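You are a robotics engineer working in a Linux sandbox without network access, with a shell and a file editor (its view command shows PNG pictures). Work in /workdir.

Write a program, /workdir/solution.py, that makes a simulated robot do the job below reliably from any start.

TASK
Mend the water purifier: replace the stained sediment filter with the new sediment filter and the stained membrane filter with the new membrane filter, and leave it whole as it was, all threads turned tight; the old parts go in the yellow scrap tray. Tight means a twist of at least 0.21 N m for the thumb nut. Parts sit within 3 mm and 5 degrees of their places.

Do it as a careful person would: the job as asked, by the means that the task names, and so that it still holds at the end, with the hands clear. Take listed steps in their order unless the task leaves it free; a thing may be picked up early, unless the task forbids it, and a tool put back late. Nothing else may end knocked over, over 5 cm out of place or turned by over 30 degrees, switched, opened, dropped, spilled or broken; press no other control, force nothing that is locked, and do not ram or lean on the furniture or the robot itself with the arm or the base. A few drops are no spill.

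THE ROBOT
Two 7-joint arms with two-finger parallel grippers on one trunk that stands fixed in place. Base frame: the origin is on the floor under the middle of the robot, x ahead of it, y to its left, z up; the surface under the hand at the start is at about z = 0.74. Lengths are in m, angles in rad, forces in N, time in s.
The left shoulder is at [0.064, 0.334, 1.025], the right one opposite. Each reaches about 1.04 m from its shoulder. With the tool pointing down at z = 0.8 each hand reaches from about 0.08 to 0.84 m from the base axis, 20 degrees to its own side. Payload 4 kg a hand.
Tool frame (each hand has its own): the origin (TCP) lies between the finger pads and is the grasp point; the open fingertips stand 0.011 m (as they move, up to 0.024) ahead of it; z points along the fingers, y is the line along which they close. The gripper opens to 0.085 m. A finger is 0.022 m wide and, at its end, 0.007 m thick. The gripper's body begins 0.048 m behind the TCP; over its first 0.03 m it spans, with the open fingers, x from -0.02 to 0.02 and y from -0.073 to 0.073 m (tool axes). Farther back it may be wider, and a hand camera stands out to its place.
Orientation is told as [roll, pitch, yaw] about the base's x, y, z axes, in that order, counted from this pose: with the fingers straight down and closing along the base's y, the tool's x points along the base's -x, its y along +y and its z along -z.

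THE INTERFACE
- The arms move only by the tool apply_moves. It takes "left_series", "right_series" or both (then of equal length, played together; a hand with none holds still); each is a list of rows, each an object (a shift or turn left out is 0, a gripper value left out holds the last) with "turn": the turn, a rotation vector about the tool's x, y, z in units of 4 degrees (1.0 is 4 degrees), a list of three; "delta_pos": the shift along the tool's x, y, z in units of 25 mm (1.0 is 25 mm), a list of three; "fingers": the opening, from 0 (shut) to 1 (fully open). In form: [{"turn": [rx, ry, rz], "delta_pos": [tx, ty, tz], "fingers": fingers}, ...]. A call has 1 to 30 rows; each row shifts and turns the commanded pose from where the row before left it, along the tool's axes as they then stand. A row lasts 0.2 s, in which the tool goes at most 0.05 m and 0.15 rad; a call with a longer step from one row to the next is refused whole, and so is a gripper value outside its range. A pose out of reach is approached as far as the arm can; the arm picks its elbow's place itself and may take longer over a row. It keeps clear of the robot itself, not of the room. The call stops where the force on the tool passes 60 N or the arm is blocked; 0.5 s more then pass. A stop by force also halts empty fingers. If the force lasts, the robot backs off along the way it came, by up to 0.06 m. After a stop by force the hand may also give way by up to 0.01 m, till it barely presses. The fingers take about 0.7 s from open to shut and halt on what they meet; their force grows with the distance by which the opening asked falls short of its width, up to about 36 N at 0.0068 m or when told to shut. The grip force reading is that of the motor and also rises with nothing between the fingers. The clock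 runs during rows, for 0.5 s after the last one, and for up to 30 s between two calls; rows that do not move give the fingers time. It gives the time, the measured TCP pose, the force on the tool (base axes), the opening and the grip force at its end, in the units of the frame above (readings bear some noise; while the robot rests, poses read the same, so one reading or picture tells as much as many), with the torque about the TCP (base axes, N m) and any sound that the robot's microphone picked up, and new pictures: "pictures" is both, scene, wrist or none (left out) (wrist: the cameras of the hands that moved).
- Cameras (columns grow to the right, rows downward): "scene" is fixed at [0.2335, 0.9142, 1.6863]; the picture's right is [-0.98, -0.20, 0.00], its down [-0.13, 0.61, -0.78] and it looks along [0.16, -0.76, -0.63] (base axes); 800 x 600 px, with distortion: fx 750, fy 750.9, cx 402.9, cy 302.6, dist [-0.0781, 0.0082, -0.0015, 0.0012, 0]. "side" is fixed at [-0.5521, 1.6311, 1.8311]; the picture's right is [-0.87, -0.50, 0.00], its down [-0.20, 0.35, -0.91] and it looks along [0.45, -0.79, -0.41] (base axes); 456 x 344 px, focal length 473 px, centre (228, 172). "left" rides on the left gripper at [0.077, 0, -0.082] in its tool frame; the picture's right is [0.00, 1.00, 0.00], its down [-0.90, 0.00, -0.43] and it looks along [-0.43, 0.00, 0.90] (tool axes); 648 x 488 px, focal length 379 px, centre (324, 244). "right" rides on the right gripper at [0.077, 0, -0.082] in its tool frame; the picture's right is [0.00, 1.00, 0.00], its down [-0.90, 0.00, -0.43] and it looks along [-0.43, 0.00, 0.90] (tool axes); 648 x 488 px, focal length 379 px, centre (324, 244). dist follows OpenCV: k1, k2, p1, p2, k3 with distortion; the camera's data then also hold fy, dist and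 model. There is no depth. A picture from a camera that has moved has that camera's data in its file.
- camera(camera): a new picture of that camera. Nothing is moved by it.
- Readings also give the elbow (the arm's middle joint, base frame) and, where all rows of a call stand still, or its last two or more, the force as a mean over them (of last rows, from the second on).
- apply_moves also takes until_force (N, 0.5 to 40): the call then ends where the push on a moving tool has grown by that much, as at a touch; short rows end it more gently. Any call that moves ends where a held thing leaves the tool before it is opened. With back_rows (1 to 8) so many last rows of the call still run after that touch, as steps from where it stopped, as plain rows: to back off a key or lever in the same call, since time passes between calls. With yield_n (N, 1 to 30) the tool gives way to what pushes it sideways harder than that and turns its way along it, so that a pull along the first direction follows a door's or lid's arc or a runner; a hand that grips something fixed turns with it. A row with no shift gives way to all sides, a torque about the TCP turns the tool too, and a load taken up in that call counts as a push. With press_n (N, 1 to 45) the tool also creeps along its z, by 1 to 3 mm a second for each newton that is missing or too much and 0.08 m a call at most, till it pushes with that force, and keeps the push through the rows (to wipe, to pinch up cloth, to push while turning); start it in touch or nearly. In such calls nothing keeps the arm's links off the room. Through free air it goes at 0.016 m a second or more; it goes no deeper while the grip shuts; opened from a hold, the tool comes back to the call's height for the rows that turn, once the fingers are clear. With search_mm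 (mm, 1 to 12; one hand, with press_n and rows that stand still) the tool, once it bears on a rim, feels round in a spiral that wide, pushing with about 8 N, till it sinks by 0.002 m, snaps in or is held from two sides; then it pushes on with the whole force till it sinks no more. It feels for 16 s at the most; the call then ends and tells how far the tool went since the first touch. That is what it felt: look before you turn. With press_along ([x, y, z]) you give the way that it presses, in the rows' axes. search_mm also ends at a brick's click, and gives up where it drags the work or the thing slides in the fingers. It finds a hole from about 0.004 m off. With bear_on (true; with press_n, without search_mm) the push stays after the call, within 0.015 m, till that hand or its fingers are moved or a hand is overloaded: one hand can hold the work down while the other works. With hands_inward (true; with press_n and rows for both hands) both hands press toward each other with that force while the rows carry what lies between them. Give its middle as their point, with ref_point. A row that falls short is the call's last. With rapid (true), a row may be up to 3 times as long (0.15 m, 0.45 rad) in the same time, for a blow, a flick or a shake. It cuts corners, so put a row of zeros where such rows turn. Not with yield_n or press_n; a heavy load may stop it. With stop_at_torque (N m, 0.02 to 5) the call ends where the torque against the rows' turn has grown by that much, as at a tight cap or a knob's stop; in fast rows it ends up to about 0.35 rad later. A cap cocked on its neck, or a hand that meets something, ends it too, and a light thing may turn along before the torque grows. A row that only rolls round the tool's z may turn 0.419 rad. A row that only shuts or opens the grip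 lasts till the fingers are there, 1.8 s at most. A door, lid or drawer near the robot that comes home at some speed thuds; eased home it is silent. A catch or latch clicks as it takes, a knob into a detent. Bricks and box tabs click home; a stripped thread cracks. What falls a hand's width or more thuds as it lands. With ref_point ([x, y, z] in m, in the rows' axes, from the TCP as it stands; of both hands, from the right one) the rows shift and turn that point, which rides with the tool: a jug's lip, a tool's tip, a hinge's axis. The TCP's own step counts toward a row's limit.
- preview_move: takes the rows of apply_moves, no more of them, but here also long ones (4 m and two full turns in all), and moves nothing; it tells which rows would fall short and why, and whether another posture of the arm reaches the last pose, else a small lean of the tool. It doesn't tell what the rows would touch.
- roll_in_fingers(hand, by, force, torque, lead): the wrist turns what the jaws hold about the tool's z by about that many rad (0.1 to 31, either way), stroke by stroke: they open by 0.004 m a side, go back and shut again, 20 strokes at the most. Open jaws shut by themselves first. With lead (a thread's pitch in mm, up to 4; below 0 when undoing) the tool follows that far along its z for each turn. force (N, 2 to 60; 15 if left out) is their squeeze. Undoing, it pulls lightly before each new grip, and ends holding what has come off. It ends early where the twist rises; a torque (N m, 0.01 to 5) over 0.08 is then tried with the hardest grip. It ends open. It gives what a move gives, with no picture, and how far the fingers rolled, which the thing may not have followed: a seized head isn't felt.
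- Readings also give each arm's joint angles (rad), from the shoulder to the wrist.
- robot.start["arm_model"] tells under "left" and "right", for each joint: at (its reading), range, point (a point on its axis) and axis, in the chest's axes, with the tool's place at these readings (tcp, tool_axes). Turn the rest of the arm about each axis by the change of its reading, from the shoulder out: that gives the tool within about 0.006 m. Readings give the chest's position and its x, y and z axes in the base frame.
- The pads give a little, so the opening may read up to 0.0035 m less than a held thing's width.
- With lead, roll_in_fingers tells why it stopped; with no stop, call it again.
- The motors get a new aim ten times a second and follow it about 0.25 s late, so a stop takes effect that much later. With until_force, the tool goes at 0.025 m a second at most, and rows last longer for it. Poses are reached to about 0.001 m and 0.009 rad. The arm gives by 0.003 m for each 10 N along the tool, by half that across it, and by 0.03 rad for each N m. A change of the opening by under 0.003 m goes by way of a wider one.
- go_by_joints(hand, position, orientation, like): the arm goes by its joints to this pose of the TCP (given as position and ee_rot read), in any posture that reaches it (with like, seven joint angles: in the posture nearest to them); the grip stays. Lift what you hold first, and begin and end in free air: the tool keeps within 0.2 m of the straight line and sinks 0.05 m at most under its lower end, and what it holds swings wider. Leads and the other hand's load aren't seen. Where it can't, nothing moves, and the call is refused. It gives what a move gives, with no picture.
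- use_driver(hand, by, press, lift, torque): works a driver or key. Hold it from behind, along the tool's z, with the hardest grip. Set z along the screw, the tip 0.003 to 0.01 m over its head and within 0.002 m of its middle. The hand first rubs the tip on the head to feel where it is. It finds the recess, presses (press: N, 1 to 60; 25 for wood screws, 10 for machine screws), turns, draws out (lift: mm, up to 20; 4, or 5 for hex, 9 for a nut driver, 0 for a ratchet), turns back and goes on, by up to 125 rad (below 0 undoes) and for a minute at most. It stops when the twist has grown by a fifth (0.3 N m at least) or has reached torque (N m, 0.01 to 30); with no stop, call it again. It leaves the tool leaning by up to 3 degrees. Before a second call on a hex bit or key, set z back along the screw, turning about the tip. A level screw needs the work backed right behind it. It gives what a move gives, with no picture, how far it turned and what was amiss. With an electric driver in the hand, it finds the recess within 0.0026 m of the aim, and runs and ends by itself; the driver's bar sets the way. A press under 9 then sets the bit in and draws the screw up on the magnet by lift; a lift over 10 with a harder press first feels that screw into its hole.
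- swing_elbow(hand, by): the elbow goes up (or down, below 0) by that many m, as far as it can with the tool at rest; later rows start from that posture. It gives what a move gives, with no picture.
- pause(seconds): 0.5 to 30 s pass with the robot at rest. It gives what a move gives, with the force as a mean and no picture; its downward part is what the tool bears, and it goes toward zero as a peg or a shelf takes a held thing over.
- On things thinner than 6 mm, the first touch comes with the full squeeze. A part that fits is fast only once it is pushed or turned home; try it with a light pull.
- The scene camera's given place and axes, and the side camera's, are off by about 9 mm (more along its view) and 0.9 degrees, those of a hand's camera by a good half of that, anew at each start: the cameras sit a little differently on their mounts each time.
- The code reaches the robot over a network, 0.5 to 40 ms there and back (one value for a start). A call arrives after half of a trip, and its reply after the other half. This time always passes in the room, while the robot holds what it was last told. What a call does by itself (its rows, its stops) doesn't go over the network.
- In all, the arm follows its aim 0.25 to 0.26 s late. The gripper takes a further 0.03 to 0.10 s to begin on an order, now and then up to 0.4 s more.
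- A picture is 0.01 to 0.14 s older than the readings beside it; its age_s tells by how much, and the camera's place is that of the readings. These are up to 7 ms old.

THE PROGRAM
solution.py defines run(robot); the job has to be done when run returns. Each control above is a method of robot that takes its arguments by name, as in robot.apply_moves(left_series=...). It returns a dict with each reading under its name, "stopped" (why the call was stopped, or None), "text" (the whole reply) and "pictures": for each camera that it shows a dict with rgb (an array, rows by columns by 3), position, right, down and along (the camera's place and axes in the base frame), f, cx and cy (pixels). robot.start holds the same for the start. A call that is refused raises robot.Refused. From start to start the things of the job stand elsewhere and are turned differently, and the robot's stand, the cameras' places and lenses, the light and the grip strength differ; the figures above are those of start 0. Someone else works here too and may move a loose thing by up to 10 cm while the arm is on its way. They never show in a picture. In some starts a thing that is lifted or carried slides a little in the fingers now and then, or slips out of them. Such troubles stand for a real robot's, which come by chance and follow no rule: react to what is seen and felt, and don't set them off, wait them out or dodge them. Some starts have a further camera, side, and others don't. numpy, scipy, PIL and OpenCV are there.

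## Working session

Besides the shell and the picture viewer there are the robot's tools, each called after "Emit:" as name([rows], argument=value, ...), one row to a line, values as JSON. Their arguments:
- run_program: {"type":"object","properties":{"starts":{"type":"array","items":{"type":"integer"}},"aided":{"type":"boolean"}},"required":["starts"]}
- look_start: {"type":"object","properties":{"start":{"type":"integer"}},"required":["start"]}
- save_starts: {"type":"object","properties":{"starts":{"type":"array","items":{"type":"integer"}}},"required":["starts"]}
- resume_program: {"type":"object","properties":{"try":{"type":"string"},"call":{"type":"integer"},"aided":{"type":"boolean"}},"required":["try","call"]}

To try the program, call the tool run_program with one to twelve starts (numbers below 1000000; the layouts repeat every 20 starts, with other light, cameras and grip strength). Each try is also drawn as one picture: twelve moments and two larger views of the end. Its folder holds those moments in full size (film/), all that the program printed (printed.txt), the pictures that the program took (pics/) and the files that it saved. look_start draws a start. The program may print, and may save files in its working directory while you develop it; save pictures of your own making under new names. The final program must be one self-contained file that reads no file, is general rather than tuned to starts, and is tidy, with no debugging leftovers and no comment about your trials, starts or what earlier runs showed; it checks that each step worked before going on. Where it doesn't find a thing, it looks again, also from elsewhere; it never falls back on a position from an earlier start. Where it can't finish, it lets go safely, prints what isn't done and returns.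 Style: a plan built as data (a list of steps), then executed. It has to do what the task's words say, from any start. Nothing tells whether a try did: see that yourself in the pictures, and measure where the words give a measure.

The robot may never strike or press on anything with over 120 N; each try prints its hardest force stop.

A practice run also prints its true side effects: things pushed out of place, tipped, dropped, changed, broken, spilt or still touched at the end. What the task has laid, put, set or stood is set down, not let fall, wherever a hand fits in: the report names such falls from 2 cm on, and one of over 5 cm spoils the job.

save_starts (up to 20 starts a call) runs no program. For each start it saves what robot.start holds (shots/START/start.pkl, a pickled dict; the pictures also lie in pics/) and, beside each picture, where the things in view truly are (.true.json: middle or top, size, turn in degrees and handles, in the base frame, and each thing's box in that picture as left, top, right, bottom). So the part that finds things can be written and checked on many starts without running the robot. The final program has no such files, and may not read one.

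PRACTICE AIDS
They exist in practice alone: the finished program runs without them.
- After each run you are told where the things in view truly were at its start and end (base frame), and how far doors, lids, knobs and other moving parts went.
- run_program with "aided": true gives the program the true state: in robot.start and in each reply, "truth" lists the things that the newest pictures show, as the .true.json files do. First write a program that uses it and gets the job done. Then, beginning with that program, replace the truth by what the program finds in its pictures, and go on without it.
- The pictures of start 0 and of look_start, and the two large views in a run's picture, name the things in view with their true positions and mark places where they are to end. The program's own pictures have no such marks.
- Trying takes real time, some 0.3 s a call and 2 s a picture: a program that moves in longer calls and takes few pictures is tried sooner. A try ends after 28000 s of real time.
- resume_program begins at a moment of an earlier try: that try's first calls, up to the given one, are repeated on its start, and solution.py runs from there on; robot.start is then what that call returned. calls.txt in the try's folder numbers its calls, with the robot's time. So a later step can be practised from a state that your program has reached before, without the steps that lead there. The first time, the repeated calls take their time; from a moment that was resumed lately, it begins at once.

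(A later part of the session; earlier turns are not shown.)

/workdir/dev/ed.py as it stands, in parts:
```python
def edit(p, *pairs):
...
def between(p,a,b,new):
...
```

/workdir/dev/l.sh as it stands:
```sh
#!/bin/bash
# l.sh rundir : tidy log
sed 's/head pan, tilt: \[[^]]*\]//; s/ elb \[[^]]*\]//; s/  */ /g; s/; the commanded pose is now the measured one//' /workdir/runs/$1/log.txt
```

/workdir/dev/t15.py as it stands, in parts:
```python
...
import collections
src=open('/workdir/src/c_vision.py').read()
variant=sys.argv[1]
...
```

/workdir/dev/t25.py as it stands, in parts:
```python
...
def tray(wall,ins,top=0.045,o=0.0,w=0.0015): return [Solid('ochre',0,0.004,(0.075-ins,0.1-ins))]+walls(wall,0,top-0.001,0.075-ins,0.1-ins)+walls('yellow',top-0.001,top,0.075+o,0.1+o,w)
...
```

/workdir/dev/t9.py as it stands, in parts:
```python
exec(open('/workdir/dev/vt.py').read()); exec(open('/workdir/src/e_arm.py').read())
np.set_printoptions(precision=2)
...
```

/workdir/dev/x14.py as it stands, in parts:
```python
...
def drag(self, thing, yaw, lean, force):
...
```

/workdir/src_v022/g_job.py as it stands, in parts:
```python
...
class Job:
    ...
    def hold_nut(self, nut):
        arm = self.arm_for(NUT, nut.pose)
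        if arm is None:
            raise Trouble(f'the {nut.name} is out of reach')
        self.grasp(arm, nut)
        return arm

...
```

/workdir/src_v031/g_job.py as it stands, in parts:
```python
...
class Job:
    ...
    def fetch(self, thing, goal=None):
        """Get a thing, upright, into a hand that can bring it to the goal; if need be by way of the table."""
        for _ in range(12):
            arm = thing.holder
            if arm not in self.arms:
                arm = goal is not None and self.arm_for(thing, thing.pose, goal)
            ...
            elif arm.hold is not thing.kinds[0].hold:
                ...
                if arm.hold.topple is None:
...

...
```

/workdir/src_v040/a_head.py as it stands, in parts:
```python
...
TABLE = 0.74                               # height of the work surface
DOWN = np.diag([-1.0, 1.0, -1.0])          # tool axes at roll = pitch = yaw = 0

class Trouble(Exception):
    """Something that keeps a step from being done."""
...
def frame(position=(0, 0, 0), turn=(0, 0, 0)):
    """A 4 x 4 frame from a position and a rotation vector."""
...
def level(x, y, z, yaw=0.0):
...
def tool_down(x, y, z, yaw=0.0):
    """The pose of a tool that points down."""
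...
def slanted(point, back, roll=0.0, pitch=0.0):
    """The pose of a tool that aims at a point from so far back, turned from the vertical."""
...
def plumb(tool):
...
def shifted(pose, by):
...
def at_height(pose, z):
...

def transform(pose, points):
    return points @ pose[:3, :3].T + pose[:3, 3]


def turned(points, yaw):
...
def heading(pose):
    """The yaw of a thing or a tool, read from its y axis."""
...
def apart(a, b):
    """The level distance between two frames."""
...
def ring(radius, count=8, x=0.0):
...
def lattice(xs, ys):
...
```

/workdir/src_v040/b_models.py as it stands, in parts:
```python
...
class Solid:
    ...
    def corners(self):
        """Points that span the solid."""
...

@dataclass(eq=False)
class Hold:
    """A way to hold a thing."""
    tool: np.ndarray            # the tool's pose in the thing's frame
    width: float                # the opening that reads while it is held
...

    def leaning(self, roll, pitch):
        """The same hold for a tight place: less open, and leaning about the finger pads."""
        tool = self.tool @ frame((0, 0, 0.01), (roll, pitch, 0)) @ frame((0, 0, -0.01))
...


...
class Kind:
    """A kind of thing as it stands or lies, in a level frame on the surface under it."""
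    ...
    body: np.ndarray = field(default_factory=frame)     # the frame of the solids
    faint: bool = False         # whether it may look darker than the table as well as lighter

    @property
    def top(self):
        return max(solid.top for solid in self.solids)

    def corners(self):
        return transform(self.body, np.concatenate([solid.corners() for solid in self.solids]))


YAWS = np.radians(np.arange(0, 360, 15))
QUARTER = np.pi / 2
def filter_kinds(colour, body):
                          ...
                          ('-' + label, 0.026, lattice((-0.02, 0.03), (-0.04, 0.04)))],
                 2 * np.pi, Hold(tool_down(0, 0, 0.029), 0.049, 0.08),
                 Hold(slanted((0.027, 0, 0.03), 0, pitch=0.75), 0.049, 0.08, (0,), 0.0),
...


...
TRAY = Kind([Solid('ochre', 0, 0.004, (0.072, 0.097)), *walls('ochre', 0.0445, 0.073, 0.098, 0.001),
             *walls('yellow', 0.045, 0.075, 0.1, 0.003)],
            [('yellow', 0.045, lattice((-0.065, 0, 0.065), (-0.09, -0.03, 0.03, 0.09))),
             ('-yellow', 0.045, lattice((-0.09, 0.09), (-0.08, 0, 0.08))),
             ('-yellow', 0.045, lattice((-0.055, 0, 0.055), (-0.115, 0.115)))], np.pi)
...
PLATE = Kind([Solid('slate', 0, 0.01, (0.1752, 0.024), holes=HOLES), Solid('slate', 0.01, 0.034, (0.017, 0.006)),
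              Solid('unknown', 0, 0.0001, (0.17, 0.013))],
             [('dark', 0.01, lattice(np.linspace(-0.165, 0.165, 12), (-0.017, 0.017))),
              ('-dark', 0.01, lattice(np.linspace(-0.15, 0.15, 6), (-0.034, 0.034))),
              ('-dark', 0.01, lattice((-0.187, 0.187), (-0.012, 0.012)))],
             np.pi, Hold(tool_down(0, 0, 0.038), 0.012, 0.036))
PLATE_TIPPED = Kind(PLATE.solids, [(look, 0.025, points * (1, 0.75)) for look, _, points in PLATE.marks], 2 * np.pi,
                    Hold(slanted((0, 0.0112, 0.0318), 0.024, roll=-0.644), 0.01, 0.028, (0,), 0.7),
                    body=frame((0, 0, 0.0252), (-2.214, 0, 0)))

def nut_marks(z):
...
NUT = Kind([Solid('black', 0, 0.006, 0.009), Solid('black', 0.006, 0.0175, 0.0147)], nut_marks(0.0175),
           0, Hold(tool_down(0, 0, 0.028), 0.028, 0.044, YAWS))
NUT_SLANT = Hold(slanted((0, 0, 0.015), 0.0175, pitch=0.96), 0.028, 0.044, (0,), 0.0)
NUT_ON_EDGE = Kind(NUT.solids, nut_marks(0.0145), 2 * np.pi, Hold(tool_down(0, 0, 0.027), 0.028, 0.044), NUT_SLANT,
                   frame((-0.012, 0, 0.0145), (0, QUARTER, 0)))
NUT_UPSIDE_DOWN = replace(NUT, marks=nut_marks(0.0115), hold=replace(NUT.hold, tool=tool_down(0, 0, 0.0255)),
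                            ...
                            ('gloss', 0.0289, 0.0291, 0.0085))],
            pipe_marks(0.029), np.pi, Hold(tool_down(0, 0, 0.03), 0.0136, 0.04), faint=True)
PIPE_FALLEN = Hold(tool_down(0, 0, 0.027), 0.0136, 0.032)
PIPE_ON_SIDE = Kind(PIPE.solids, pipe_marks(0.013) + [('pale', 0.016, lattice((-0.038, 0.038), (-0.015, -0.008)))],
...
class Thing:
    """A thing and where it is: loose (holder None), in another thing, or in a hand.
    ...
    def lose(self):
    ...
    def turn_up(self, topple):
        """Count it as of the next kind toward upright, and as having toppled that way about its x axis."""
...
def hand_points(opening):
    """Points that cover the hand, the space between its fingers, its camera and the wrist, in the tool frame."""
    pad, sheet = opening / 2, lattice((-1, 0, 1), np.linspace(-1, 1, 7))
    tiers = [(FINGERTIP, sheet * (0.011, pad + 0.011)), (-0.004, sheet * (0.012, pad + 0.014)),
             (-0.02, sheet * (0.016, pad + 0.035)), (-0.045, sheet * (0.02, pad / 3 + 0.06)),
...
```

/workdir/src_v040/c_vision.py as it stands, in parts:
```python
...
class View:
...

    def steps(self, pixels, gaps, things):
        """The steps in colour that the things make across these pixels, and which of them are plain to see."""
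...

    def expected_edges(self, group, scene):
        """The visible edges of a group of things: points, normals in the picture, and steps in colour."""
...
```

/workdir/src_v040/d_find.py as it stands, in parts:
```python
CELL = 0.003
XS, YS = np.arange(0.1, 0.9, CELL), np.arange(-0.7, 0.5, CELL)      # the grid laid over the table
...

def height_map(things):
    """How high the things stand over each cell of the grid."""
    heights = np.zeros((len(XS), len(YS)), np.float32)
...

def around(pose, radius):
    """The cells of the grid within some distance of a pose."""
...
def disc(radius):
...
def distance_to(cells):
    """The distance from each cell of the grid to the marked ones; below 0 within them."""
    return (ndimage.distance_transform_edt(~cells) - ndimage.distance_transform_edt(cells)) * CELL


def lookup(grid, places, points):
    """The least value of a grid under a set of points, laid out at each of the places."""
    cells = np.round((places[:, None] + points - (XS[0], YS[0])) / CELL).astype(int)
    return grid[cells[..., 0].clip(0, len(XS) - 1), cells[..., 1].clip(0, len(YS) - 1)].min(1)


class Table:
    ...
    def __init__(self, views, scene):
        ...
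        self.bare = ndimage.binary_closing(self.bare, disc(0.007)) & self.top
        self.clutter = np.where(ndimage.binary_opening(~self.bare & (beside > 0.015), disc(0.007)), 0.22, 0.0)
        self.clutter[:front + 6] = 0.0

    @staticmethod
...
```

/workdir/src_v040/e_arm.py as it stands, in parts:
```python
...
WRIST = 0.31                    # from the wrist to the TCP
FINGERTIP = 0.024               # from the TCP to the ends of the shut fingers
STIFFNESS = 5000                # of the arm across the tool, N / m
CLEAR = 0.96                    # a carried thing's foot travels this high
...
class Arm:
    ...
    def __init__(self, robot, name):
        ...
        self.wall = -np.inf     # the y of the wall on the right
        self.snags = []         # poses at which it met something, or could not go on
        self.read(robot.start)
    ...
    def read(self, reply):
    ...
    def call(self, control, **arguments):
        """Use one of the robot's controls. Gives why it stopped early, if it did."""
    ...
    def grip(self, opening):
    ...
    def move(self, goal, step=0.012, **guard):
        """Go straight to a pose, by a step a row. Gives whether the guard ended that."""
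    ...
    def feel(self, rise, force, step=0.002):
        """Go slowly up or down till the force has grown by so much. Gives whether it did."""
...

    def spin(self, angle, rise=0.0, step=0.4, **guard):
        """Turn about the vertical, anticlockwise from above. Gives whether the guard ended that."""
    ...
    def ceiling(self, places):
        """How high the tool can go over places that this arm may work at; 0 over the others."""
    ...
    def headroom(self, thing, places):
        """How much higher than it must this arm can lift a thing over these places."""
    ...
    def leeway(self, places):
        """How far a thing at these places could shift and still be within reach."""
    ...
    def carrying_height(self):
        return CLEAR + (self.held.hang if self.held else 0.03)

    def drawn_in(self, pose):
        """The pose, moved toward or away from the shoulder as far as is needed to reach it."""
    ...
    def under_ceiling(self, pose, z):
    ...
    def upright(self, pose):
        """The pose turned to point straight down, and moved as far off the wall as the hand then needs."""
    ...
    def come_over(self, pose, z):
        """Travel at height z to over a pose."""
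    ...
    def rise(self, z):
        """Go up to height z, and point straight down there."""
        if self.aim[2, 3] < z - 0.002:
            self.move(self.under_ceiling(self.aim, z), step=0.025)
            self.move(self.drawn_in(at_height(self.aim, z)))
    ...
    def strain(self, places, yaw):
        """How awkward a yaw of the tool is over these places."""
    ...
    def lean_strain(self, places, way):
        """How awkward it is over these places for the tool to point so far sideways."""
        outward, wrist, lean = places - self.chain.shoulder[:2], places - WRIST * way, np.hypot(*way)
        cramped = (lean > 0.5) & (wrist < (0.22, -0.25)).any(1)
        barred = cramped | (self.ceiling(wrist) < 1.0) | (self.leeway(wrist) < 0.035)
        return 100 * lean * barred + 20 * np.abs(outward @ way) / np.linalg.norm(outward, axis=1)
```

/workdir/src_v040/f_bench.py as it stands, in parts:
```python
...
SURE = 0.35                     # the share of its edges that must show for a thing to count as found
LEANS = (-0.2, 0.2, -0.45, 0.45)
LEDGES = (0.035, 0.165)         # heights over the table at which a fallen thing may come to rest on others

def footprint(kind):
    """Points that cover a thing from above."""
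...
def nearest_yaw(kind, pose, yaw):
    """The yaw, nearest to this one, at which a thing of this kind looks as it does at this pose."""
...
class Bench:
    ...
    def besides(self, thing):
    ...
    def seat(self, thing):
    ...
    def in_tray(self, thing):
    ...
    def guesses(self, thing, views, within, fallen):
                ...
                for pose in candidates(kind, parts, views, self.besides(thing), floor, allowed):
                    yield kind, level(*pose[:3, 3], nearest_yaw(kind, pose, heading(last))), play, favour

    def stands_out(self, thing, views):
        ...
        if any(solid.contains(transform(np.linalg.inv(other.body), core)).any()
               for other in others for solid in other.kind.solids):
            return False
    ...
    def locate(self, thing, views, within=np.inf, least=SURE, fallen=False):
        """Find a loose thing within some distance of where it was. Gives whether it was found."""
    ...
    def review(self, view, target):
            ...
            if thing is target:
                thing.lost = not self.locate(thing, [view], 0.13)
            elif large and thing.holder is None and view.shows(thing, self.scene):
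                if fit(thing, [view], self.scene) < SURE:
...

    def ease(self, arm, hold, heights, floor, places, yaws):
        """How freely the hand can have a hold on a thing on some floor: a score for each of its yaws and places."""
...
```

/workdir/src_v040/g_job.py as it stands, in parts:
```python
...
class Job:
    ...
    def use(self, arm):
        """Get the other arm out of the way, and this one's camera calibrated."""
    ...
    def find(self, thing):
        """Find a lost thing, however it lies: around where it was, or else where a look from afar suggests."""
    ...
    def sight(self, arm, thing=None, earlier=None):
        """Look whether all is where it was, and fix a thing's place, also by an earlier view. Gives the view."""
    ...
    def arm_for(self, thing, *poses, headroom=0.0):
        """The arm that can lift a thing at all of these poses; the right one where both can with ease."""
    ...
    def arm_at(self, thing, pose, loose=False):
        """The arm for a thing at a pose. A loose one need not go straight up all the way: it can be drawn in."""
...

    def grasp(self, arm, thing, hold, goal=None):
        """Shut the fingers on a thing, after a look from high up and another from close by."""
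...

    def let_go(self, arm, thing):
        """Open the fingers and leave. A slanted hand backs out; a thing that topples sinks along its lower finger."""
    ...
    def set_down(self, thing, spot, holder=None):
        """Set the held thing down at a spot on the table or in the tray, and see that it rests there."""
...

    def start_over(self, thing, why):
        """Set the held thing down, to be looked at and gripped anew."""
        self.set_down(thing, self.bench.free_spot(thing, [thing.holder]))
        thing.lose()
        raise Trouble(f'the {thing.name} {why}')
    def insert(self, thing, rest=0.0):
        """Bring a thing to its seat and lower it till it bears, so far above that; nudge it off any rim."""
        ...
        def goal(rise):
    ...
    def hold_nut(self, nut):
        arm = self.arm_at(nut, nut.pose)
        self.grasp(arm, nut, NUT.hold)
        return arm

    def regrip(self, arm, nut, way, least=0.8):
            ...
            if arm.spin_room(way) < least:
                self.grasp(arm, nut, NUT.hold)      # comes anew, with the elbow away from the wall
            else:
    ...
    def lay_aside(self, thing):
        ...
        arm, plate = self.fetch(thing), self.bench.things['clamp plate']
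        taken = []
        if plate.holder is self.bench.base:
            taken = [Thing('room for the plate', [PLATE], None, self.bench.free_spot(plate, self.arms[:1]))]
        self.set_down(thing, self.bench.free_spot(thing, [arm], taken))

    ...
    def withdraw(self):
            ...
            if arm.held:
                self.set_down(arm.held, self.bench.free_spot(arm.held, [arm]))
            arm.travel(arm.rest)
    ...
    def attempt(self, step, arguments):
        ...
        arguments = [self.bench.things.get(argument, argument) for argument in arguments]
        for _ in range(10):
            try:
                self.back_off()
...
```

View /workdir/pics/slide.png

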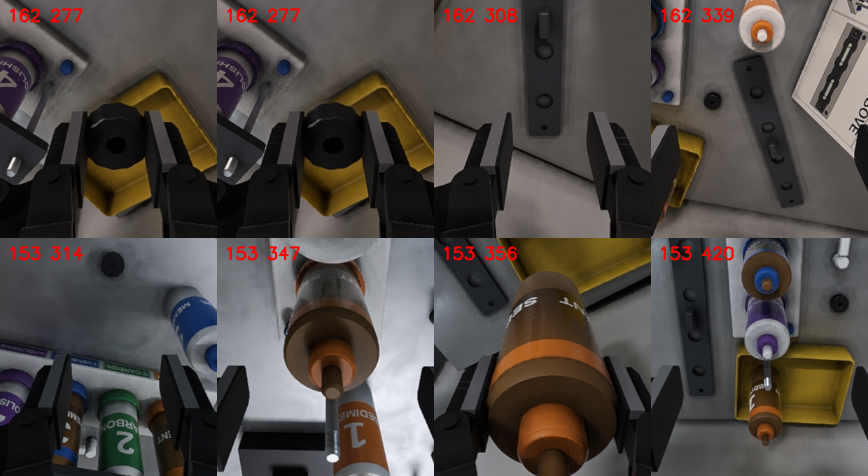

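```bash
cd /workdir && cat dev/t44.py && dev/l.sh 045_start162 | grep -A1 'until_force=12' | grep rows | cut -c1-130 | head -24
```

```text
# planned spots by the current code + random moves
exec(open('/workdir/dev/t40.py').read().split("runs=")[0])
src=open('/workdir/src/f_bench.py').read()
for a,b in zip(sys.argv[3::2],sys.argv[4::2]): assert a in src; src=src.replace(a,b)
exec(src)
runs={int(r.split('start')[1])%20:r.split('/')[-1] for r in sorted(glob.glob('/workdir/runs/03[26]_*'))}
BAD=[]; N=far=bad=tight=0; K=int(sys.argv[2]); NF=0; t0=time.time()
for r in list(runs.values())[int(sys.argv[1])%2::2]:
    B,arms=load(r,1); tb=B.table; tb.clutter[np.isinf(tb.clutter)]=.22; J=Job.__new__(Job); J.arms=arms; J.bench=B; plate=B.things['clamp plate']; arms[0].wall=tb.wall
    names=('first pipe','second pipe','first nut','second nut','clamp plate'); out=[]
    for n in names:
        t=B.things[n]; arm=J.arm_at(t,t.pose); t.holder=arm; arm.hold=t.kind.hold; t.local=np.linalg.inv(arm.hold.tool)
        taken=[Thing('room',[PLATE],None,B.free_spot(plate,arms[:1]))] if plate.holder is B.base else []
        t.put(B.free_spot(t,[arm],taken))
    for u in ('sediment','membrane'):
        t=B.things[f'stained {u} filter']; t.holder=arms[0]; t.put(B.scrap_spot(t,arms[0]),B.tray); t=B.things[f'new {u} filter']; t.put(B.seat(t),B.base)
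    for n in names[::-1]:
        t=B.things[n]; home=t.local; H=height_map(B.besides(t)); H=np.maximum(H,.045*(height_map([B.tray])>0)); H[:,YS<tb.wall-.015]=9; cache={}
        out.append('%.0f/%.0f'%(1000*min(.099,clearance(B,t,t.kind.hold,0,H,cache)),1000*min(.099,clearance(B,t,t.kind.hold,0,tb.clutter,{}))))
        for i in range(60):
            while True:
                a=rng.uniform(0,2*np.pi); t.local=shifted(home@level(0,0,0,rng.uniform(-.25,.25)),np.array([np.cos(a),np.sin(a),0])*rng.uniform(.025,.1)); M=height_map([t])>0
                if not (ndimage.binary_dilation(M)&((H>0)|~tb.top.any(1)[:,None])).any() and (tb.clutter[M]>0).mean()<.2: break
            NF+=1
            try: arm=J.arm_for(t,t.pose,B.seat(t)) or J.arm_at(t,t.pose,True)
            except Trouble as e: far+=1; continue
            if i>=K: continue
            c,turn,h=B.way_in(arm,t,t.kind.hold,B.seat(t)); g1=clearance(B,t,c,turn,H,cache); N+=1; bad+=g1<0; tight+=c is not t.kind.hold
            if g1<0: BAD.append((r,{k:(x.holder and x.holder.name,x.local) for k,x in B.things.items()},n,arm.name)); print('  ',n,'chosen %.0f lean %.2f'%(g1*1e3,np.arccos(-c.tool[2,2])),'gap %.0f'%(1000*distance_to(H>0)[M].min()),t.pose[:2,3]*1000)
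        t.holder,t.local=B.base,B.seats[n]
    print(r[-3:],*out,far,flush=True)
pickle.dump(BAD,open('/tmp/bad%s.pkl'%sys.argv[1],'wb')); print(N,'bad',bad,'tight',tight,'| far',far,'of',NF,'%.0fs'%(time.time()-t0))
 37 79.6 r rows7 until_force=12 [414. 14.5 968.1] rot [-0.004, 0.0, -1.494] F [0.7, -0.8, -0.6] M [0.02, 0.0, -0.02] w 0.0137
 38 80.3 r rows1 [415.2 13.9 990.8] rot [-0.003, 0.0, -1.496] F [-0.8, -0.4, -0.1] M [0.02, 0.04, -0.03] w 0.0137
 59 116.6 r rows7 until_force=12 [ 425.9 -137.6 968.1] rot [0.0, 0.003, -1.498] F [-0.5, -0.2, 0.7] M [0.02, -0.02, -0.01] w 0.013
 60 117.4 r rows1 [ 423.6 -137.5 989.8] rot [0.0, 0.003, -1.496] F [-0.4, 0.7, 0.0] M [-0.02, 0.04, 0.03] w 0.0138
 139 268.1 r rows7 until_force=12 [408.4 97.1 976.2] rot [0.002, 0.0, -1.03] F [-0.3, -0.1, 0.5] M [-0.04, 0.02, 0.0] w 0.0297
 140 268.8 r rows1 [406.9 96.9 988.4] rot [0.0, -0.002, -1.028] F [-0.7, -0.5, -0.7] M [0.01, -0.01, 0.03] w 0.0297
 275 468.8 r rows7 until_force=12 [ 433. -220.8 975.5] rot [-0.003, 0.0, -3.028] F [-0.6, -0.5, 0.0] M [-0.02, 0.02, 0.04] w 0.028
 276 469.5 r rows1 [ 432.4 -220.1 987.6] rot [-0.003, 0.0, -3.028] F [0.1, 0.6, -1.1] M [0.01, -0.01, -0.02] w 0.028
 299 509.7 r rows7 until_force=12 [421.2 -61.7 962.2] rot [0.005, -0.002, -1.496] F [-0.4, 0.7, -1.3] M [0.03, 0.04, 0.02] w 0.012
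 300 510.7 r rows2 [419.3 -63.7 998.7] rot [0.005, -0.002, -1.496] F [0.8, -0.4, -2.0] M [0.01, 0.02, 0.01] w 0.012
 323 556.8 r rows7 until_force=12 [411.1 52.4 911.2] rot [-0.002, -0.003, -1.49] F [-0.8, 0.8, -3.3] M [0.0, 0.01, -0.02] w 0.052
 324 558.7 r rows7 [ 414. 53.1 1070.2] rot [-0.003, -0.003, -1.49] F [-0.3, 0.9, -2.6] M [-0.01, 0.01, 0.0] w 0.052
 347 601.6 r rows7 until_force=12 [585.1 -53.1 879.2] rot [0.0, -0.003, -1.311] F [-0.4, 0.0, -2.6] M [0.0, -0.02, 0.01] w 0.0511
 348 603.7 r rows8 [ 584.1 -52.3 1068.1] rot [-0.002, -0.005, -1.312] F [0.6, 0.3, -2.6] M [-0.01, -0.01, -0.03] w 0.0511
 378 662.6 r rows7 until_force=12 [422.9 -99.9 910.9] rot [0.0, 0.003, -1.492] F [-0.2, -0.4, -2.4] M [-0.02, 0.0, 0.0] w 0.0523
 379 664.6 r rows7 [ 424.4 -98.3 1072. ] rot [-0.002, 0.003, -1.492] F [-1.2, -0.1, -3.6] M [-0.03, 0.02, 0.0] w 0.0523
 413 742.1 l rows7 until_force=12 [607.3 123.2 877.8] rot [0.002, 0.004, 1.051] F [0.3, 0.7, -1.7] M [0.01, -0.01, 0.0] w 0.051
 414 744.2 l rows8 [ 607.9 123.9 1068. ] rot [0.004, 0.004, 1.051] F [0.2, -0.4, -1.9] M [-0.01, -0.02, 0.05] w 0.051
```

```bash
cd /workdir && cat > /tmp/e1.py <<'E'
import sys; sys.path.insert(0,'/workdir/dev')
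from ed import *
edit('src/a_head.py',
("""def transform(pose, points):""", """def centred(pose):
    \"\"\"The pose moved sideways to over the origin.\"\"\"
    return shifted(pose, (*-pose[:2, 3], 0))


def transform(pose, points):"""))

between('src/b_models.py', "\n    def leaning(self, roll, pitch):", "\n\n@dataclass(eq=False)\nclass Kind:", '''    roll: float = 0.0           # how far the tool may lean along the line on which the fingers close
    tight: bool = False         # whether it is for a tight place, where the hand comes and goes along its own axis

    def variants(self):
        """The same hold for tight places, less open and leaning about the finger pads; each with its cost."""
        for roll, pitch in np.concatenate([[(0, 0)], ring(0.2), ring(0.45), ring(0.7)]).round(3):
            lean = np.hypot(roll, pitch)
            tool = self.tool @ frame((0, 0, 0.01), (roll, pitch, 0)) @ frame((0, 0, -0.01))
            for spare, cost in ((0.015, 0.02), (0.007, 0.026)) * int(abs(roll) <= self.roll):
                yield (cost + 0.03 * lean + 0.005 * (roll != 0) + 0.012 * (pitch != 0),
                       replace(self, tool=shifted(tool, (0, 0, 0.008 * lean)), tight=True,
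                               opening=self.width + spare + 0.007 * abs(roll)))


def presses(top):
    """Ways to press the shut fingers on a thing so high, flat or with an edge of their tips; each with its cost."""
    for pitch in (0, -0.3, 0.3, -0.6, 0.6):
        tool = slanted((0, 0, top), FINGERTIP, pitch=pitch) @ frame((0.011 * np.sign(pitch), 0, 0))
        yield 0.06 * abs(pitch), Hold(tool, 0.0, 0.0, YAWS, tight=True)
''')
edit('src/b_models.py',
("""    faint: bool = False         # whether it may look darker than the table as well as lighter
""", """    faint: bool = False         # whether it may look darker than the table as well as lighter
    tries: int = 1              # at how many yaws it is fitted, where the marks do not tell its yaw
"""),
("2 * np.pi, Hold(tool_down(0, 0, 0.029), 0.049, 0.08),", "2 * np.pi, Hold(tool_down(0, 0, 0.034), 0.049, 0.08, roll=0.2),"),
("body=frame((0, 0, 0.0252), (-2.214, 0, 0)))", "body=frame((0, 0, 0.0252), (-2.214, 0, 0)), tries=2)"),
("np.pi, Hold(tool_down(0, 0, 0.038), 0.012, 0.036))", "np.pi, Hold(tool_down(0, 0, 0.038), 0.012, 0.036, roll=0.45))"),
("""NUT_ON_EDGE = Kind(NUT.solids, nut_marks(0.0145), 2 * np.pi, Hold(tool_down(0, 0, 0.027), 0.028, 0.044), NUT_SLANT,
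                   frame((-0.012, 0, 0.0145), (0, QUARTER, 0)))""",
"""NUT_ON_EDGE = Kind(NUT.solids, nut_marks(0.0145), 2 * np.pi, Hold(tool_down(0, 0, 0.027), 0.028, 0.044, roll=0.2),
                   NUT_SLANT, frame((-0.012, 0, 0.0145), (0, QUARTER, 0)), tries=6)"""),
("Hold(tool_down(0, 0, 0.03), 0.0136, 0.04), faint=True)", "Hold(tool_down(0, 0, 0.03), 0.0136, 0.04, roll=0.7), faint=True)"),
("PIPE_FALLEN = Hold(tool_down(0, 0, 0.027), 0.0136, 0.032)", "PIPE_FALLEN = Hold(tool_down(0, 0, 0.027), 0.0136, 0.032, roll=0.2)"),
("""    @property
    def body(self):""", """    @property
    def footing(self):
        \"\"\"Its pose, made level unless it is plainly tilted.\"\"\"
        return self.pose if self.pose[2, 2] < 0.988 else level(*self.pose[:3, 3], heading(self.pose))

    @property
    def body(self):"""),
)
s=open('/workdir/src/b_models.py').read()
s=s[:s.index("    tiers = [(FINGERTIP, sheet")]+'''    tiers = [(0.022, sheet * (0.011, pad + 0.008)), (0.008, sheet * (0.011, pad + 0.009)),
             (-0.006, sheet * (0.012, pad + 0.013)), (-0.022, sheet * (0.016, pad + 0.033)), (-0.06, ring(0.044, 12))]
    tiers += [(z, sheet * (0.02, pad / 3 + 0.06)) for z in (-0.046, -0.08, -0.12, -0.16)]
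    tiers += [(z, lattice((0.07, 0.1), (-0.03, 0, 0.03))) for z in (-0.068, -0.1, -0.13, -0.16)]
    tiers += [(z, ring(0.056 if z > -0.25 else 0.065, 16)) for z in np.arange(-0.085, -0.36, -0.03)]
    return np.array([(*xy, z) for z, points in tiers for xy in points])


'''
open('/workdir/src/b_models.py','w').write(s)
edit('src/e_arm.py', ("FINGERTIP = 0.024               # from the TCP to the ends of the shut fingers\n", ""))
edit('src/a_head.py', ("DOWN = np.diag", "FINGERTIP = 0.024                          # from the TCP to the ends of the shut fingers\nDOWN = np.diag"))

edit('src/c_vision.py',
("""    def steps(self, pixels, gaps, things):""", """    def hides(self, thing, scene):
        \"\"\"Whether a thing ought to be mostly out of sight.\"\"\"
        among, alone = (len(self.expected_edges([thing], others)[0]) for others in (scene, []))
        return among < max(24, alone / 2)

    def steps(self, pixels, gaps, things):"""))

edit('src/d_find.py',
("""def height_map(things):
    \"\"\"How high the things stand over each cell of the grid.\"\"\"""", """def height_map(things):
    \"\"\"How high the things stand over each cell of the grid.\"\"\""""),
("""    return (ndimage.distance_transform_edt(~cells) - ndimage.distance_transform_edt(cells)) * CELL
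""", """    outside, inside = (cv2.distanceTransform(each.astype(np.uint8), cv2.DIST_L2, cv2.DIST_MASK_PRECISE)
                       for each in (~cells, cells))
    return ((outside - inside) * CELL).clip(-1, 1)
"""),
("""def lookup(grid, places, points):""", """def lookup(grid, places, points, *layers):"""),
("""    return grid[cells[..., 0].clip(0, len(XS) - 1), cells[..., 1].clip(0, len(YS) - 1)].min(1)
""", """    return grid[(*layers, cells[..., 0].clip(0, len(XS) - 1), cells[..., 1].clip(0, len(YS) - 1))].min(1)


class Room:
    \"\"\"The room that some things, and a map of further heights, leave over the table.\"\"\"
    UNDER = 0.12        # up to this height there is room under the things that rest higher

    def __init__(self, things, heights):
        lower = [thing for thing in things if thing.pose[2, 3] < TABLE + self.UNDER]
        low, self.heights = (np.maximum(height_map(each), heights).round(3) for each in (lower, things))
        self.levels = np.unique(np.append([low, self.heights], self.UNDER))
        self.gaps = np.array([distance_to((low if z < self.UNDER else self.heights) > z) for z in self.levels])

    def gap(self, places, points):
        \"\"\"How far a set of points, laid out at each of the places, keeps from what stands as high as they are.\"\"\"
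        return lookup(self.gaps, places, points[:, :2], np.searchsorted(self.levels[1:], points[:, 2] - TABLE))
"""),
("""        self.clutter = np.where(ndimage.binary_opening(~self.bare & (beside > 0.015), disc(0.007)), 0.22, 0.0)
        self.clutter[:front + 6] = 0.0
""", """        clutter = ndimage.binary_opening(~self.bare & (beside > 0.015), disc(0.007))
        clutter[:front + 6] = False
        self.to_clutter = distance_to(clutter)
"""))

edit('src/e_arm.py',
("""        self.snags = []  """, """        self.way_out = None     # in a tight place: the pose to go back to before going up
        self.snags = []  """),
("""    def spin(self, angle,""", """    def drag(self, shift):
        \"\"\"Go sideways while pressing down lightly.\"\"\"
        rows = [{'delta_pos': (shift @ self.aim[:2, :3] / 25 / 0.025).tolist()}] * 25
        self.call('apply_moves', **{f'{self.name}_series': rows}, press_n=3, press_along=(-self.aim[2, :3]).tolist())
        self.aim, self.way_out = self.pose, None

    def spin(self, angle,"""),
("""        return CLEAR + (self.held.hang if self.held else 0.03)
""", """        if not self.held:
            return CLEAR + 0.03
        return CLEAR + max(self.held.hang, *transform(self.held.local, self.held.kind.corners())[:, 2])
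"""),
("""        if self.aim[2, 3] < z - 0.002:
""", """        if self.way_out is not None:
            way_out, self.way_out = self.way_out, None
            self.move(way_out)
        if self.aim[2, 2] > -0.99:
            self.move(self.under_ceiling(self.aim, max(self.aim[2, 3], CLEAR)), step=0.025)
            self.move(self.drawn_in(self.upright(self.aim)))
        if self.aim[2, 3] < z - 0.002:
"""),
("""        outward, wrist, lean = places - self.chain.shoulder[:2], places - WRIST * way, np.hypot(*way)
        cramped = (lean > 0.5) & (wrist < (0.22, -0.25)).any(1)
""", """        outward, wrist, lean = places - self.chain.shoulder[:2], places - (WRIST + 0.03) * way, np.hypot(*way)
        cramped = (lean > 0.5) & (wrist < (0.2, -0.27)).any(1)
"""))

edit('src/f_bench.py',
("LEANS = (-0.2, 0.2, -0.45, 0.45)\n", "HEMMED = -0.12                  # a hold with less ease than this is out of the question\n"),
("""                    yield kind, level(*pose[:3, 3], nearest_yaw(kind, pose, heading(last))), play, favour
""", """                    for turn in np.arange(kind.tries) * 2 * np.pi / kind.tries:
                        yield kind, level(*pose[:3, 3], nearest_yaw(kind, pose, heading(last)) + turn), play, favour
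"""),
("""        \"\"\"Whether a thing is clear of the others, and shows enough edges that they do not account for.\"\"\"""",
 """        \"\"\"Whether a thing is clear of the others, but for the studs, and shows enough edges of its own.\"\"\""""),
("for other in others for solid in other.kind.solids):", "for other in others for solid in other.kind.solids if solid.paint != 'steel'):"),
("thing.lost = not self.locate(thing, [view], 0.13)\n", "thing.lost = not (self.locate(thing, [view], 0.13) or view.hides(thing, self.scene))\n"))
s=open('/workdir/src/f_bench.py').read()
s=s[:s.index("    def ease(self")]+'''    def ease(self, arm, hold, room, places, stances):
        """How freely the hand can have a hold on a thing: a score for each of its centred poses at each place."""
        hand, scores = hand_points(hold.opening), []
        for stance in stances:
            tool = stance @ hold.tool
            yaw, way, points = heading(tool), tool[:2, 2], transform(tool, hand)
            score = -0.002 * (arm.strain(places, yaw) + arm.lean_strain(places, way))
            for snag in arm.snags:
                alike, same_lean = np.cos(yaw - heading(snag)), np.hypot(*(way - snag[:2, 2])) < 0.1
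                near = np.hypot(*(places - snag[:2, 3]).T) < 0.05 + 0.03 * np.hypot(*snag[:2, 2])
                score -= (0.03 + 0.02 * same_lean + 0.02 * alike ** 2 + 0.01 * alike) * near
            to_wall = places[:, 1] + points[:, 1].min() - self.table.wall
            points = points[points[:, 2] < max(TABLE + 0.22, tool[2, 3])]
            points[:, 2] = np.maximum(points[:, 2] - 0.004, stance[2, 3] + 0.006)
            gap = np.minimum(room.gap(places, points), to_wall).clip(max=0.024)
            scores.append(score + gap + 4 * (gap - 0.008).clip(max=0) - 0.04 * (gap < 0)
                          + 0.3 * lookup(self.table.to_clutter, places, points[:, :2]).clip(max=0.024))
        return np.array(scores)

    def room_around(self, thing, without=None):
        """The room that the other things leave for taking hold of one."""
        others = [] if thing.holder is self.base else [other for other in self.besides(thing) if other is not without]
        return Room(others, TRAY.top * (height_map([] if self.in_tray(thing) else [self.tray]) > 0))

    def way_in(self, arm, thing, options=None, goal=None, without=None):
        """The best of some holds on a thing, each with its cost: gives its ease, the hold, and how far it is turned."""
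        fitted, room, hold = thing.holder is self.base, self.room_around(thing, without), thing.kind.hold
        best = (-np.inf, None, None)
        for cost, hold in options or [(0.0, hold), *([] if fitted else hold.variants())]:
            if best[0] + cost < 0.03:
                turns = np.array((0, np.pi) if fitted and thing.kind is not NUT else hold.turns)
                stances = [centred(thing.footing) @ level(0, 0, 0, turn) for turn in turns]
                score = self.ease(arm, hold, room, thing.pose[None, :2, 3], stances)[:, 0] - cost
                if thing.kind is thing.kinds[0] and thing.kind.period and goal is not None:
                    score -= 0.002 * arm.strain(goal[:2, 3], heading(goal) + turns)
                if score.max() > best[0]:
                    best = score.max(), hold, turns[score.argmax()]
        return best

    def hindrance(self, arm, thing):
        """The loose neighbour without which the hand gets at a thing, if there is one."""
        scores = {None: max(HEMMED, self.way_in(arm, thing)[0] + 0.02)}
        for other in self.besides(thing):
            if other.holder is None and other.kind.hold and self.way_in(arm, other)[0] > HEMMED:
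                scores[other] = self.way_in(arm, thing, without=other)[0]
        return max(scores, key=scores.get)

    def way_out(self, arm, thing):
        """The shift that best draws a thing, and the hand that presses on it, out of a tight place."""
        room, stance, shifts = self.room_around(thing), centred(thing.footing), ring(0.05, 24)
        press = replace(arm.hold, tool=np.linalg.inv(thing.footing) @ arm.pose)
        outline = transform(stance, np.insert(footprint(thing.kind), 2, 0.008, axis=1))
        score = 0
        for share in np.linspace(0.2, 1, 5):
            places = thing.pose[:2, 3] + share * shifts
            gap = np.minimum(room.gap(places, outline), lookup(distance_to(~self.table.top), places, outline[:, :2]))
            score += 5 * gap.clip(max=0.02) + self.ease(arm, press, room, places, [stance])[0]
        stances = [stance @ level(0, 0, 0, turn) for turn in thing.kind.hold.turns]
        return shifts[np.argmax(score + 3 * self.ease(arm, thing.kind.hold, room, places, stances).max(0))]

    def free_spot(self, thing, arms, taken=0.0):
        """Where on the table the first arm best sets a thing down: in reach of all the arms, and off taken heights."""
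        room = Room(self.besides(thing), np.maximum(taken, 0.16 * (height_map([self.tray]) > 0)))
        floor = np.minimum(distance_to(~self.table.bare) + 0.01, distance_to(room.heights > 0))
        places = lattice(XS[XS < 0.8][::3], YS[::3])
        places = places[lookup(floor, places, np.zeros((1, 2))) > 0.01]
        for arm in arms:
            places = places[(arm.headroom(thing, places) > 0.01) & (arm.leeway(places) > 0.03)]
        if not len(places):
            raise Trouble(f'there is no room to put the {thing.name} down')
        holds = {hold: hold for hold in [thing.kind.slant or thing.kind.hold]}
        if thing.holder in arms:
            holds[thing.holder.hold] = replace(thing.holder.hold, tool=np.linalg.inv(thing.local))
        stances = [level(0, 0, TABLE, yaw) for yaw in YAWS]
        gap = np.array([lookup(floor, places, turned(footprint(thing.kind), yaw)) for yaw in YAWS])
        score = (2 * gap.clip(max=0.02) + 0.5 * gap.clip(max=0.04) - (gap < 0.004)
                 + np.min([self.ease(arms[0], hold, room, places, stances) for hold in holds.values()], axis=0)
                 + 0.25 * np.minimum(arms[-1].leeway(places), places[:, 1] - self.table.wall - 0.07).clip(max=0.1)
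                 - 0.02 * np.linalg.norm(places - self.seat(thing)[:2, 3], axis=1))
        yaw, place = np.unravel_index(score.argmax(), score.shape)
        if gap[yaw, place] < 0.004:
            raise Trouble(f'there is no room to put the {thing.name} down')
        return level(*places[place], TABLE, YAWS[yaw])

    def scrap_spot(self, thing, arm):
        """Where an arm best stands a filter in the tray: in the middle of either half, if that is free."""
        room = Room([other for other in self.scene if other is not self.tray], 0.0)
        inside = lattice(np.linspace(-0.04, 0.04, 5), np.linspace(-0.064, 0.064, 9))
        places, floor = self.tray.pose[:2, 3] + turned(inside, heading(self.tray.pose)), TABLE + 0.004
        score = (self.ease(arm, thing.kind.hold, room, places, [level(0, 0, floor, yaw) for yaw in YAWS])
                 + 2 * lookup(distance_to(room.heights > 0), places, ring(0.026)).clip(max=0.03)
                 - (arm.headroom(thing, places) < 0)
                 - 0.2 * np.hypot(inside[:, 0], np.abs(inside[:, 1]) - 0.048))
        yaw, place = np.unravel_index(score.argmax(), score.shape)
        return level(*places[place], floor, YAWS[yaw])


'''
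open('/workdir/src/f_bench.py','w').write(s)

between('src/g_job.py', "    def grasp(self, arm, thing, hold, goal=None):", "    def let_go(self, arm, thing):", '''    def approach(self, arm, thing, hold, turn):
        """Bring the hand close to a hold, with a look from high up and another from close by. Gives the hold's pose."""
        def tool(back=0.0):
            pose = thing.footing @ level(0, 0, 0, turn) @ hold.tool
            pose = shifted(pose, -back * (pose[:3, 2] if hold.tight else DOWN[2]))
            return arm.under_ceiling(pose, pose[2, 3])

        self.use(arm)
        arm.come_over(tool(), CLEAR + thing.hang)
        arm.hold = hold
        arm.grip(hold.opening)
        view = self.sight(arm, thing)
        close = 0.07 if hold.tight else 0.045 if thing.kind is thing.kinds[0] else 0.1
        if hold.tight:
            arm.lean(at_height(tool(close), arm.aim[2, 3]))
        self.lower(arm, tool(close) if hold.tight else plumb(tool(close)))
        self.sight(arm, thing, view)
        arm.lean(tool(close))
        arm.way_out = arm.aim if hold.tight else None
        return tool()

    def grasp(self, arm, thing, hold=None, goal=None):
        """Shut the fingers on a thing: with this hold, or else with the one that fits in best."""
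        _, hold, turn = self.bench.way_in(arm, thing, hold and [(0.0, hold)], goal)
        tool = self.approach(arm, thing, hold, turn)
        self.lower(arm, tool, within=0.013 if hold.tight and tool[2, 2] < -0.95 else 0.004)
        self.shut(arm, thing)
        if hold.tight and abs(tool[2, 0]) < 0.1 and abs(arm.opening - hold.width + 0.001) < 0.002:
            arm.hold = replace(thing.kind.hold)     # the thing has squared itself to the pads

    def shut(self, arm, thing):
        """Shut the fingers, and check that they hold the thing. A loose one may be caught by another part."""
        arm.grip(0)
        if -0.004 < arm.opening - arm.hold.width < 0.004 + 0.005 * abs(arm.pose[2, 1]):
            return
        if thing.holder is None and arm.hold.topple is None and 0.0095 < arm.opening < arm.hold.opening - 0.004:
            arm.hold = replace(arm.hold, width=arm.opening)
            return
        arm.grip(arm.hold.opening)
        thing.lose()
        raise arm.snag(f'the fingers did not get hold of the {thing.name}')

    def lift(self, arm, thing):
        """Take up the thing that is between the shut fingers."""
        seen, before = np.linalg.inv(arm.pose) @ thing.pose, (thing.holder, thing.local)
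        flipped, force = thing.kind.period > 0 and (seen @ arm.hold.tool)[1, 1] < 0, 12 if thing.holder else 8
        thing.holder, thing.local = arm, np.linalg.inv(level(0, 0, 0, np.pi * flipped) @ arm.hold.tool)
        thing.local[[0, 2], 3] = seen[[0, 2], 3]
        arm.held = thing
        if arm.feel(min(0.03, arm.ceiling(arm.aim[:2, 3]) - arm.aim[2, 3]), force, step=0.005):
            arm.held, (thing.holder, thing.local) = None, before
            arm.grip(arm.hold.opening)
            raise arm.snag(f'the {thing.name} is stuck')
        arm.rise(arm.carrying_height())

    def pick_up(self, arm, thing, hold=None, goal=None):
        self.grasp(arm, thing, hold, goal)
        self.lift(arm, thing)
        if arm.hold.topple is not None:
            thing.turn_up(arm.hold.topple)

    def make_room(self, arm, thing):
        """Free a thing that is hemmed in: take a loose neighbour away, or else drag the thing itself out."""
        bench = self.bench
        if neighbour := bench.hindrance(arm, thing):
            arm = self.arm_at(neighbour, neighbour.pose, loose=True)
            self.pick_up(arm, neighbour)
            self.set_down(neighbour, bench.free_spot(neighbour, [arm], 0.02 * around(thing.pose, 0.09)))
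        else:
            top = height_map([thing])[around(thing.pose, CELL)].max() + TABLE - thing.pose[2, 3]
            tool = self.approach(arm, thing, *bench.way_in(arm, thing, presses(top))[1:])
            self.lower(arm, tool, within=0.008)
            arm.drag(bench.way_out(arm, thing))
            arm.rise(arm.carrying_height())
            self.find(thing)
        for arm in self.arms:
            arm.snags.clear()

    def get_at(self, thing, goal):
        """Pick a thing up, if possible with an arm that reaches the goal; or make room, where no hand fits in."""
        bench, loose = self.bench, thing.holder is None
        arm = goal is not None and self.arm_for(thing, thing.pose, goal) or self.arm_at(thing, thing.pose, loose)
        if loose:
            able = [each for each in self.arms if each is arm or each.headroom(thing, thing.pose[:2, 3]) > 0]
            ease = {each: bench.way_in(each, thing)[0] for each in able}
            if max(ease.values()) > max(ease[arm] + 0.05, HEMMED):
                arm = max(ease, key=ease.get)
            if ease[arm] < HEMMED:
                return self.make_room(arm, thing)
        self.pick_up(arm, thing, goal=goal)

    def set_right(self, arm, thing):
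        """Set down a thing that is held in an odd way and look at it; if it is ready to be turned up, take it so."""
        self.put_away(thing)
        kind, pose = thing.kind, thing.pose
        self.find(thing)
        askew = nearest_yaw(kind, thing.pose, heading(pose)) - heading(pose)
        if kind.slant and thing.kind is kind and apart(thing.pose, pose) < 0.02 and abs(askew) < 0.3:
            self.pick_up(arm, thing, kind.slant)

    def fetch(self, thing, goal=None):
        """Get a thing, upright, into a hand that can bring it to the goal; if need be by way of the table."""
        for arm in self.arms:
            if arm.held not in (None, thing):
                self.put_away(arm.held)
        for _ in range(10):
            arm = thing.holder
            if arm not in self.arms:
                self.get_at(thing, goal)
            elif arm.hold is not thing.kinds[0].hold:
                self.set_right(arm, thing)
            elif goal is not None and arm.headroom(thing, goal[:2, 3]) < 0:
                self.set_down(thing, self.bench.free_spot(thing, [arm, self.arm_at(thing, goal)]))
            else:
                return arm
        raise Trouble(f'the {thing.name} cannot be got upright into a hand')

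''')
edit('src/g_job.py',
("""    def start_over(self, thing, why):
        \"\"\"Set the held thing down, to be looked at and gripped anew.\"\"\"
        self.set_down(thing, self.bench.free_spot(thing, [thing.holder]))
""", """    def put_away(self, thing):
        self.set_down(thing, self.bench.free_spot(thing, [thing.holder]))

    def start_over(self, thing, why):
        \"\"\"Set the held thing down, to be looked at and gripped anew.\"\"\"
        self.put_away(thing)
"""),
("""        self.grasp(arm, nut, NUT.hold)
        return arm""", """        self.grasp(arm, nut)
        return arm"""),
("self.grasp(arm, nut, NUT.hold)      # comes", "self.grasp(arm, nut)        # comes"),
("""        taken = []
        if plate.holder is self.bench.base:
            taken = [Thing('room for the plate', [PLATE], None, self.bench.free_spot(plate, self.arms[:1]))]
""", """        taken = 0.0
        if plate.holder is self.bench.base:
            taken = height_map([Thing('room for the plate', [PLATE], None, self.bench.free_spot(plate, self.arms[:1]))])
"""),
("self.set_down(arm.held, self.bench.free_spot(arm.held, [arm]))", "self.put_away(arm.held)"),
("for _ in range(10):\n            try:", "for _ in range(12):\n            try:"))
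E
python3 /tmp/e1.py && dev/build.sh final && awk 'length>120' src/*.py
```

```text
1726 solution.py
```

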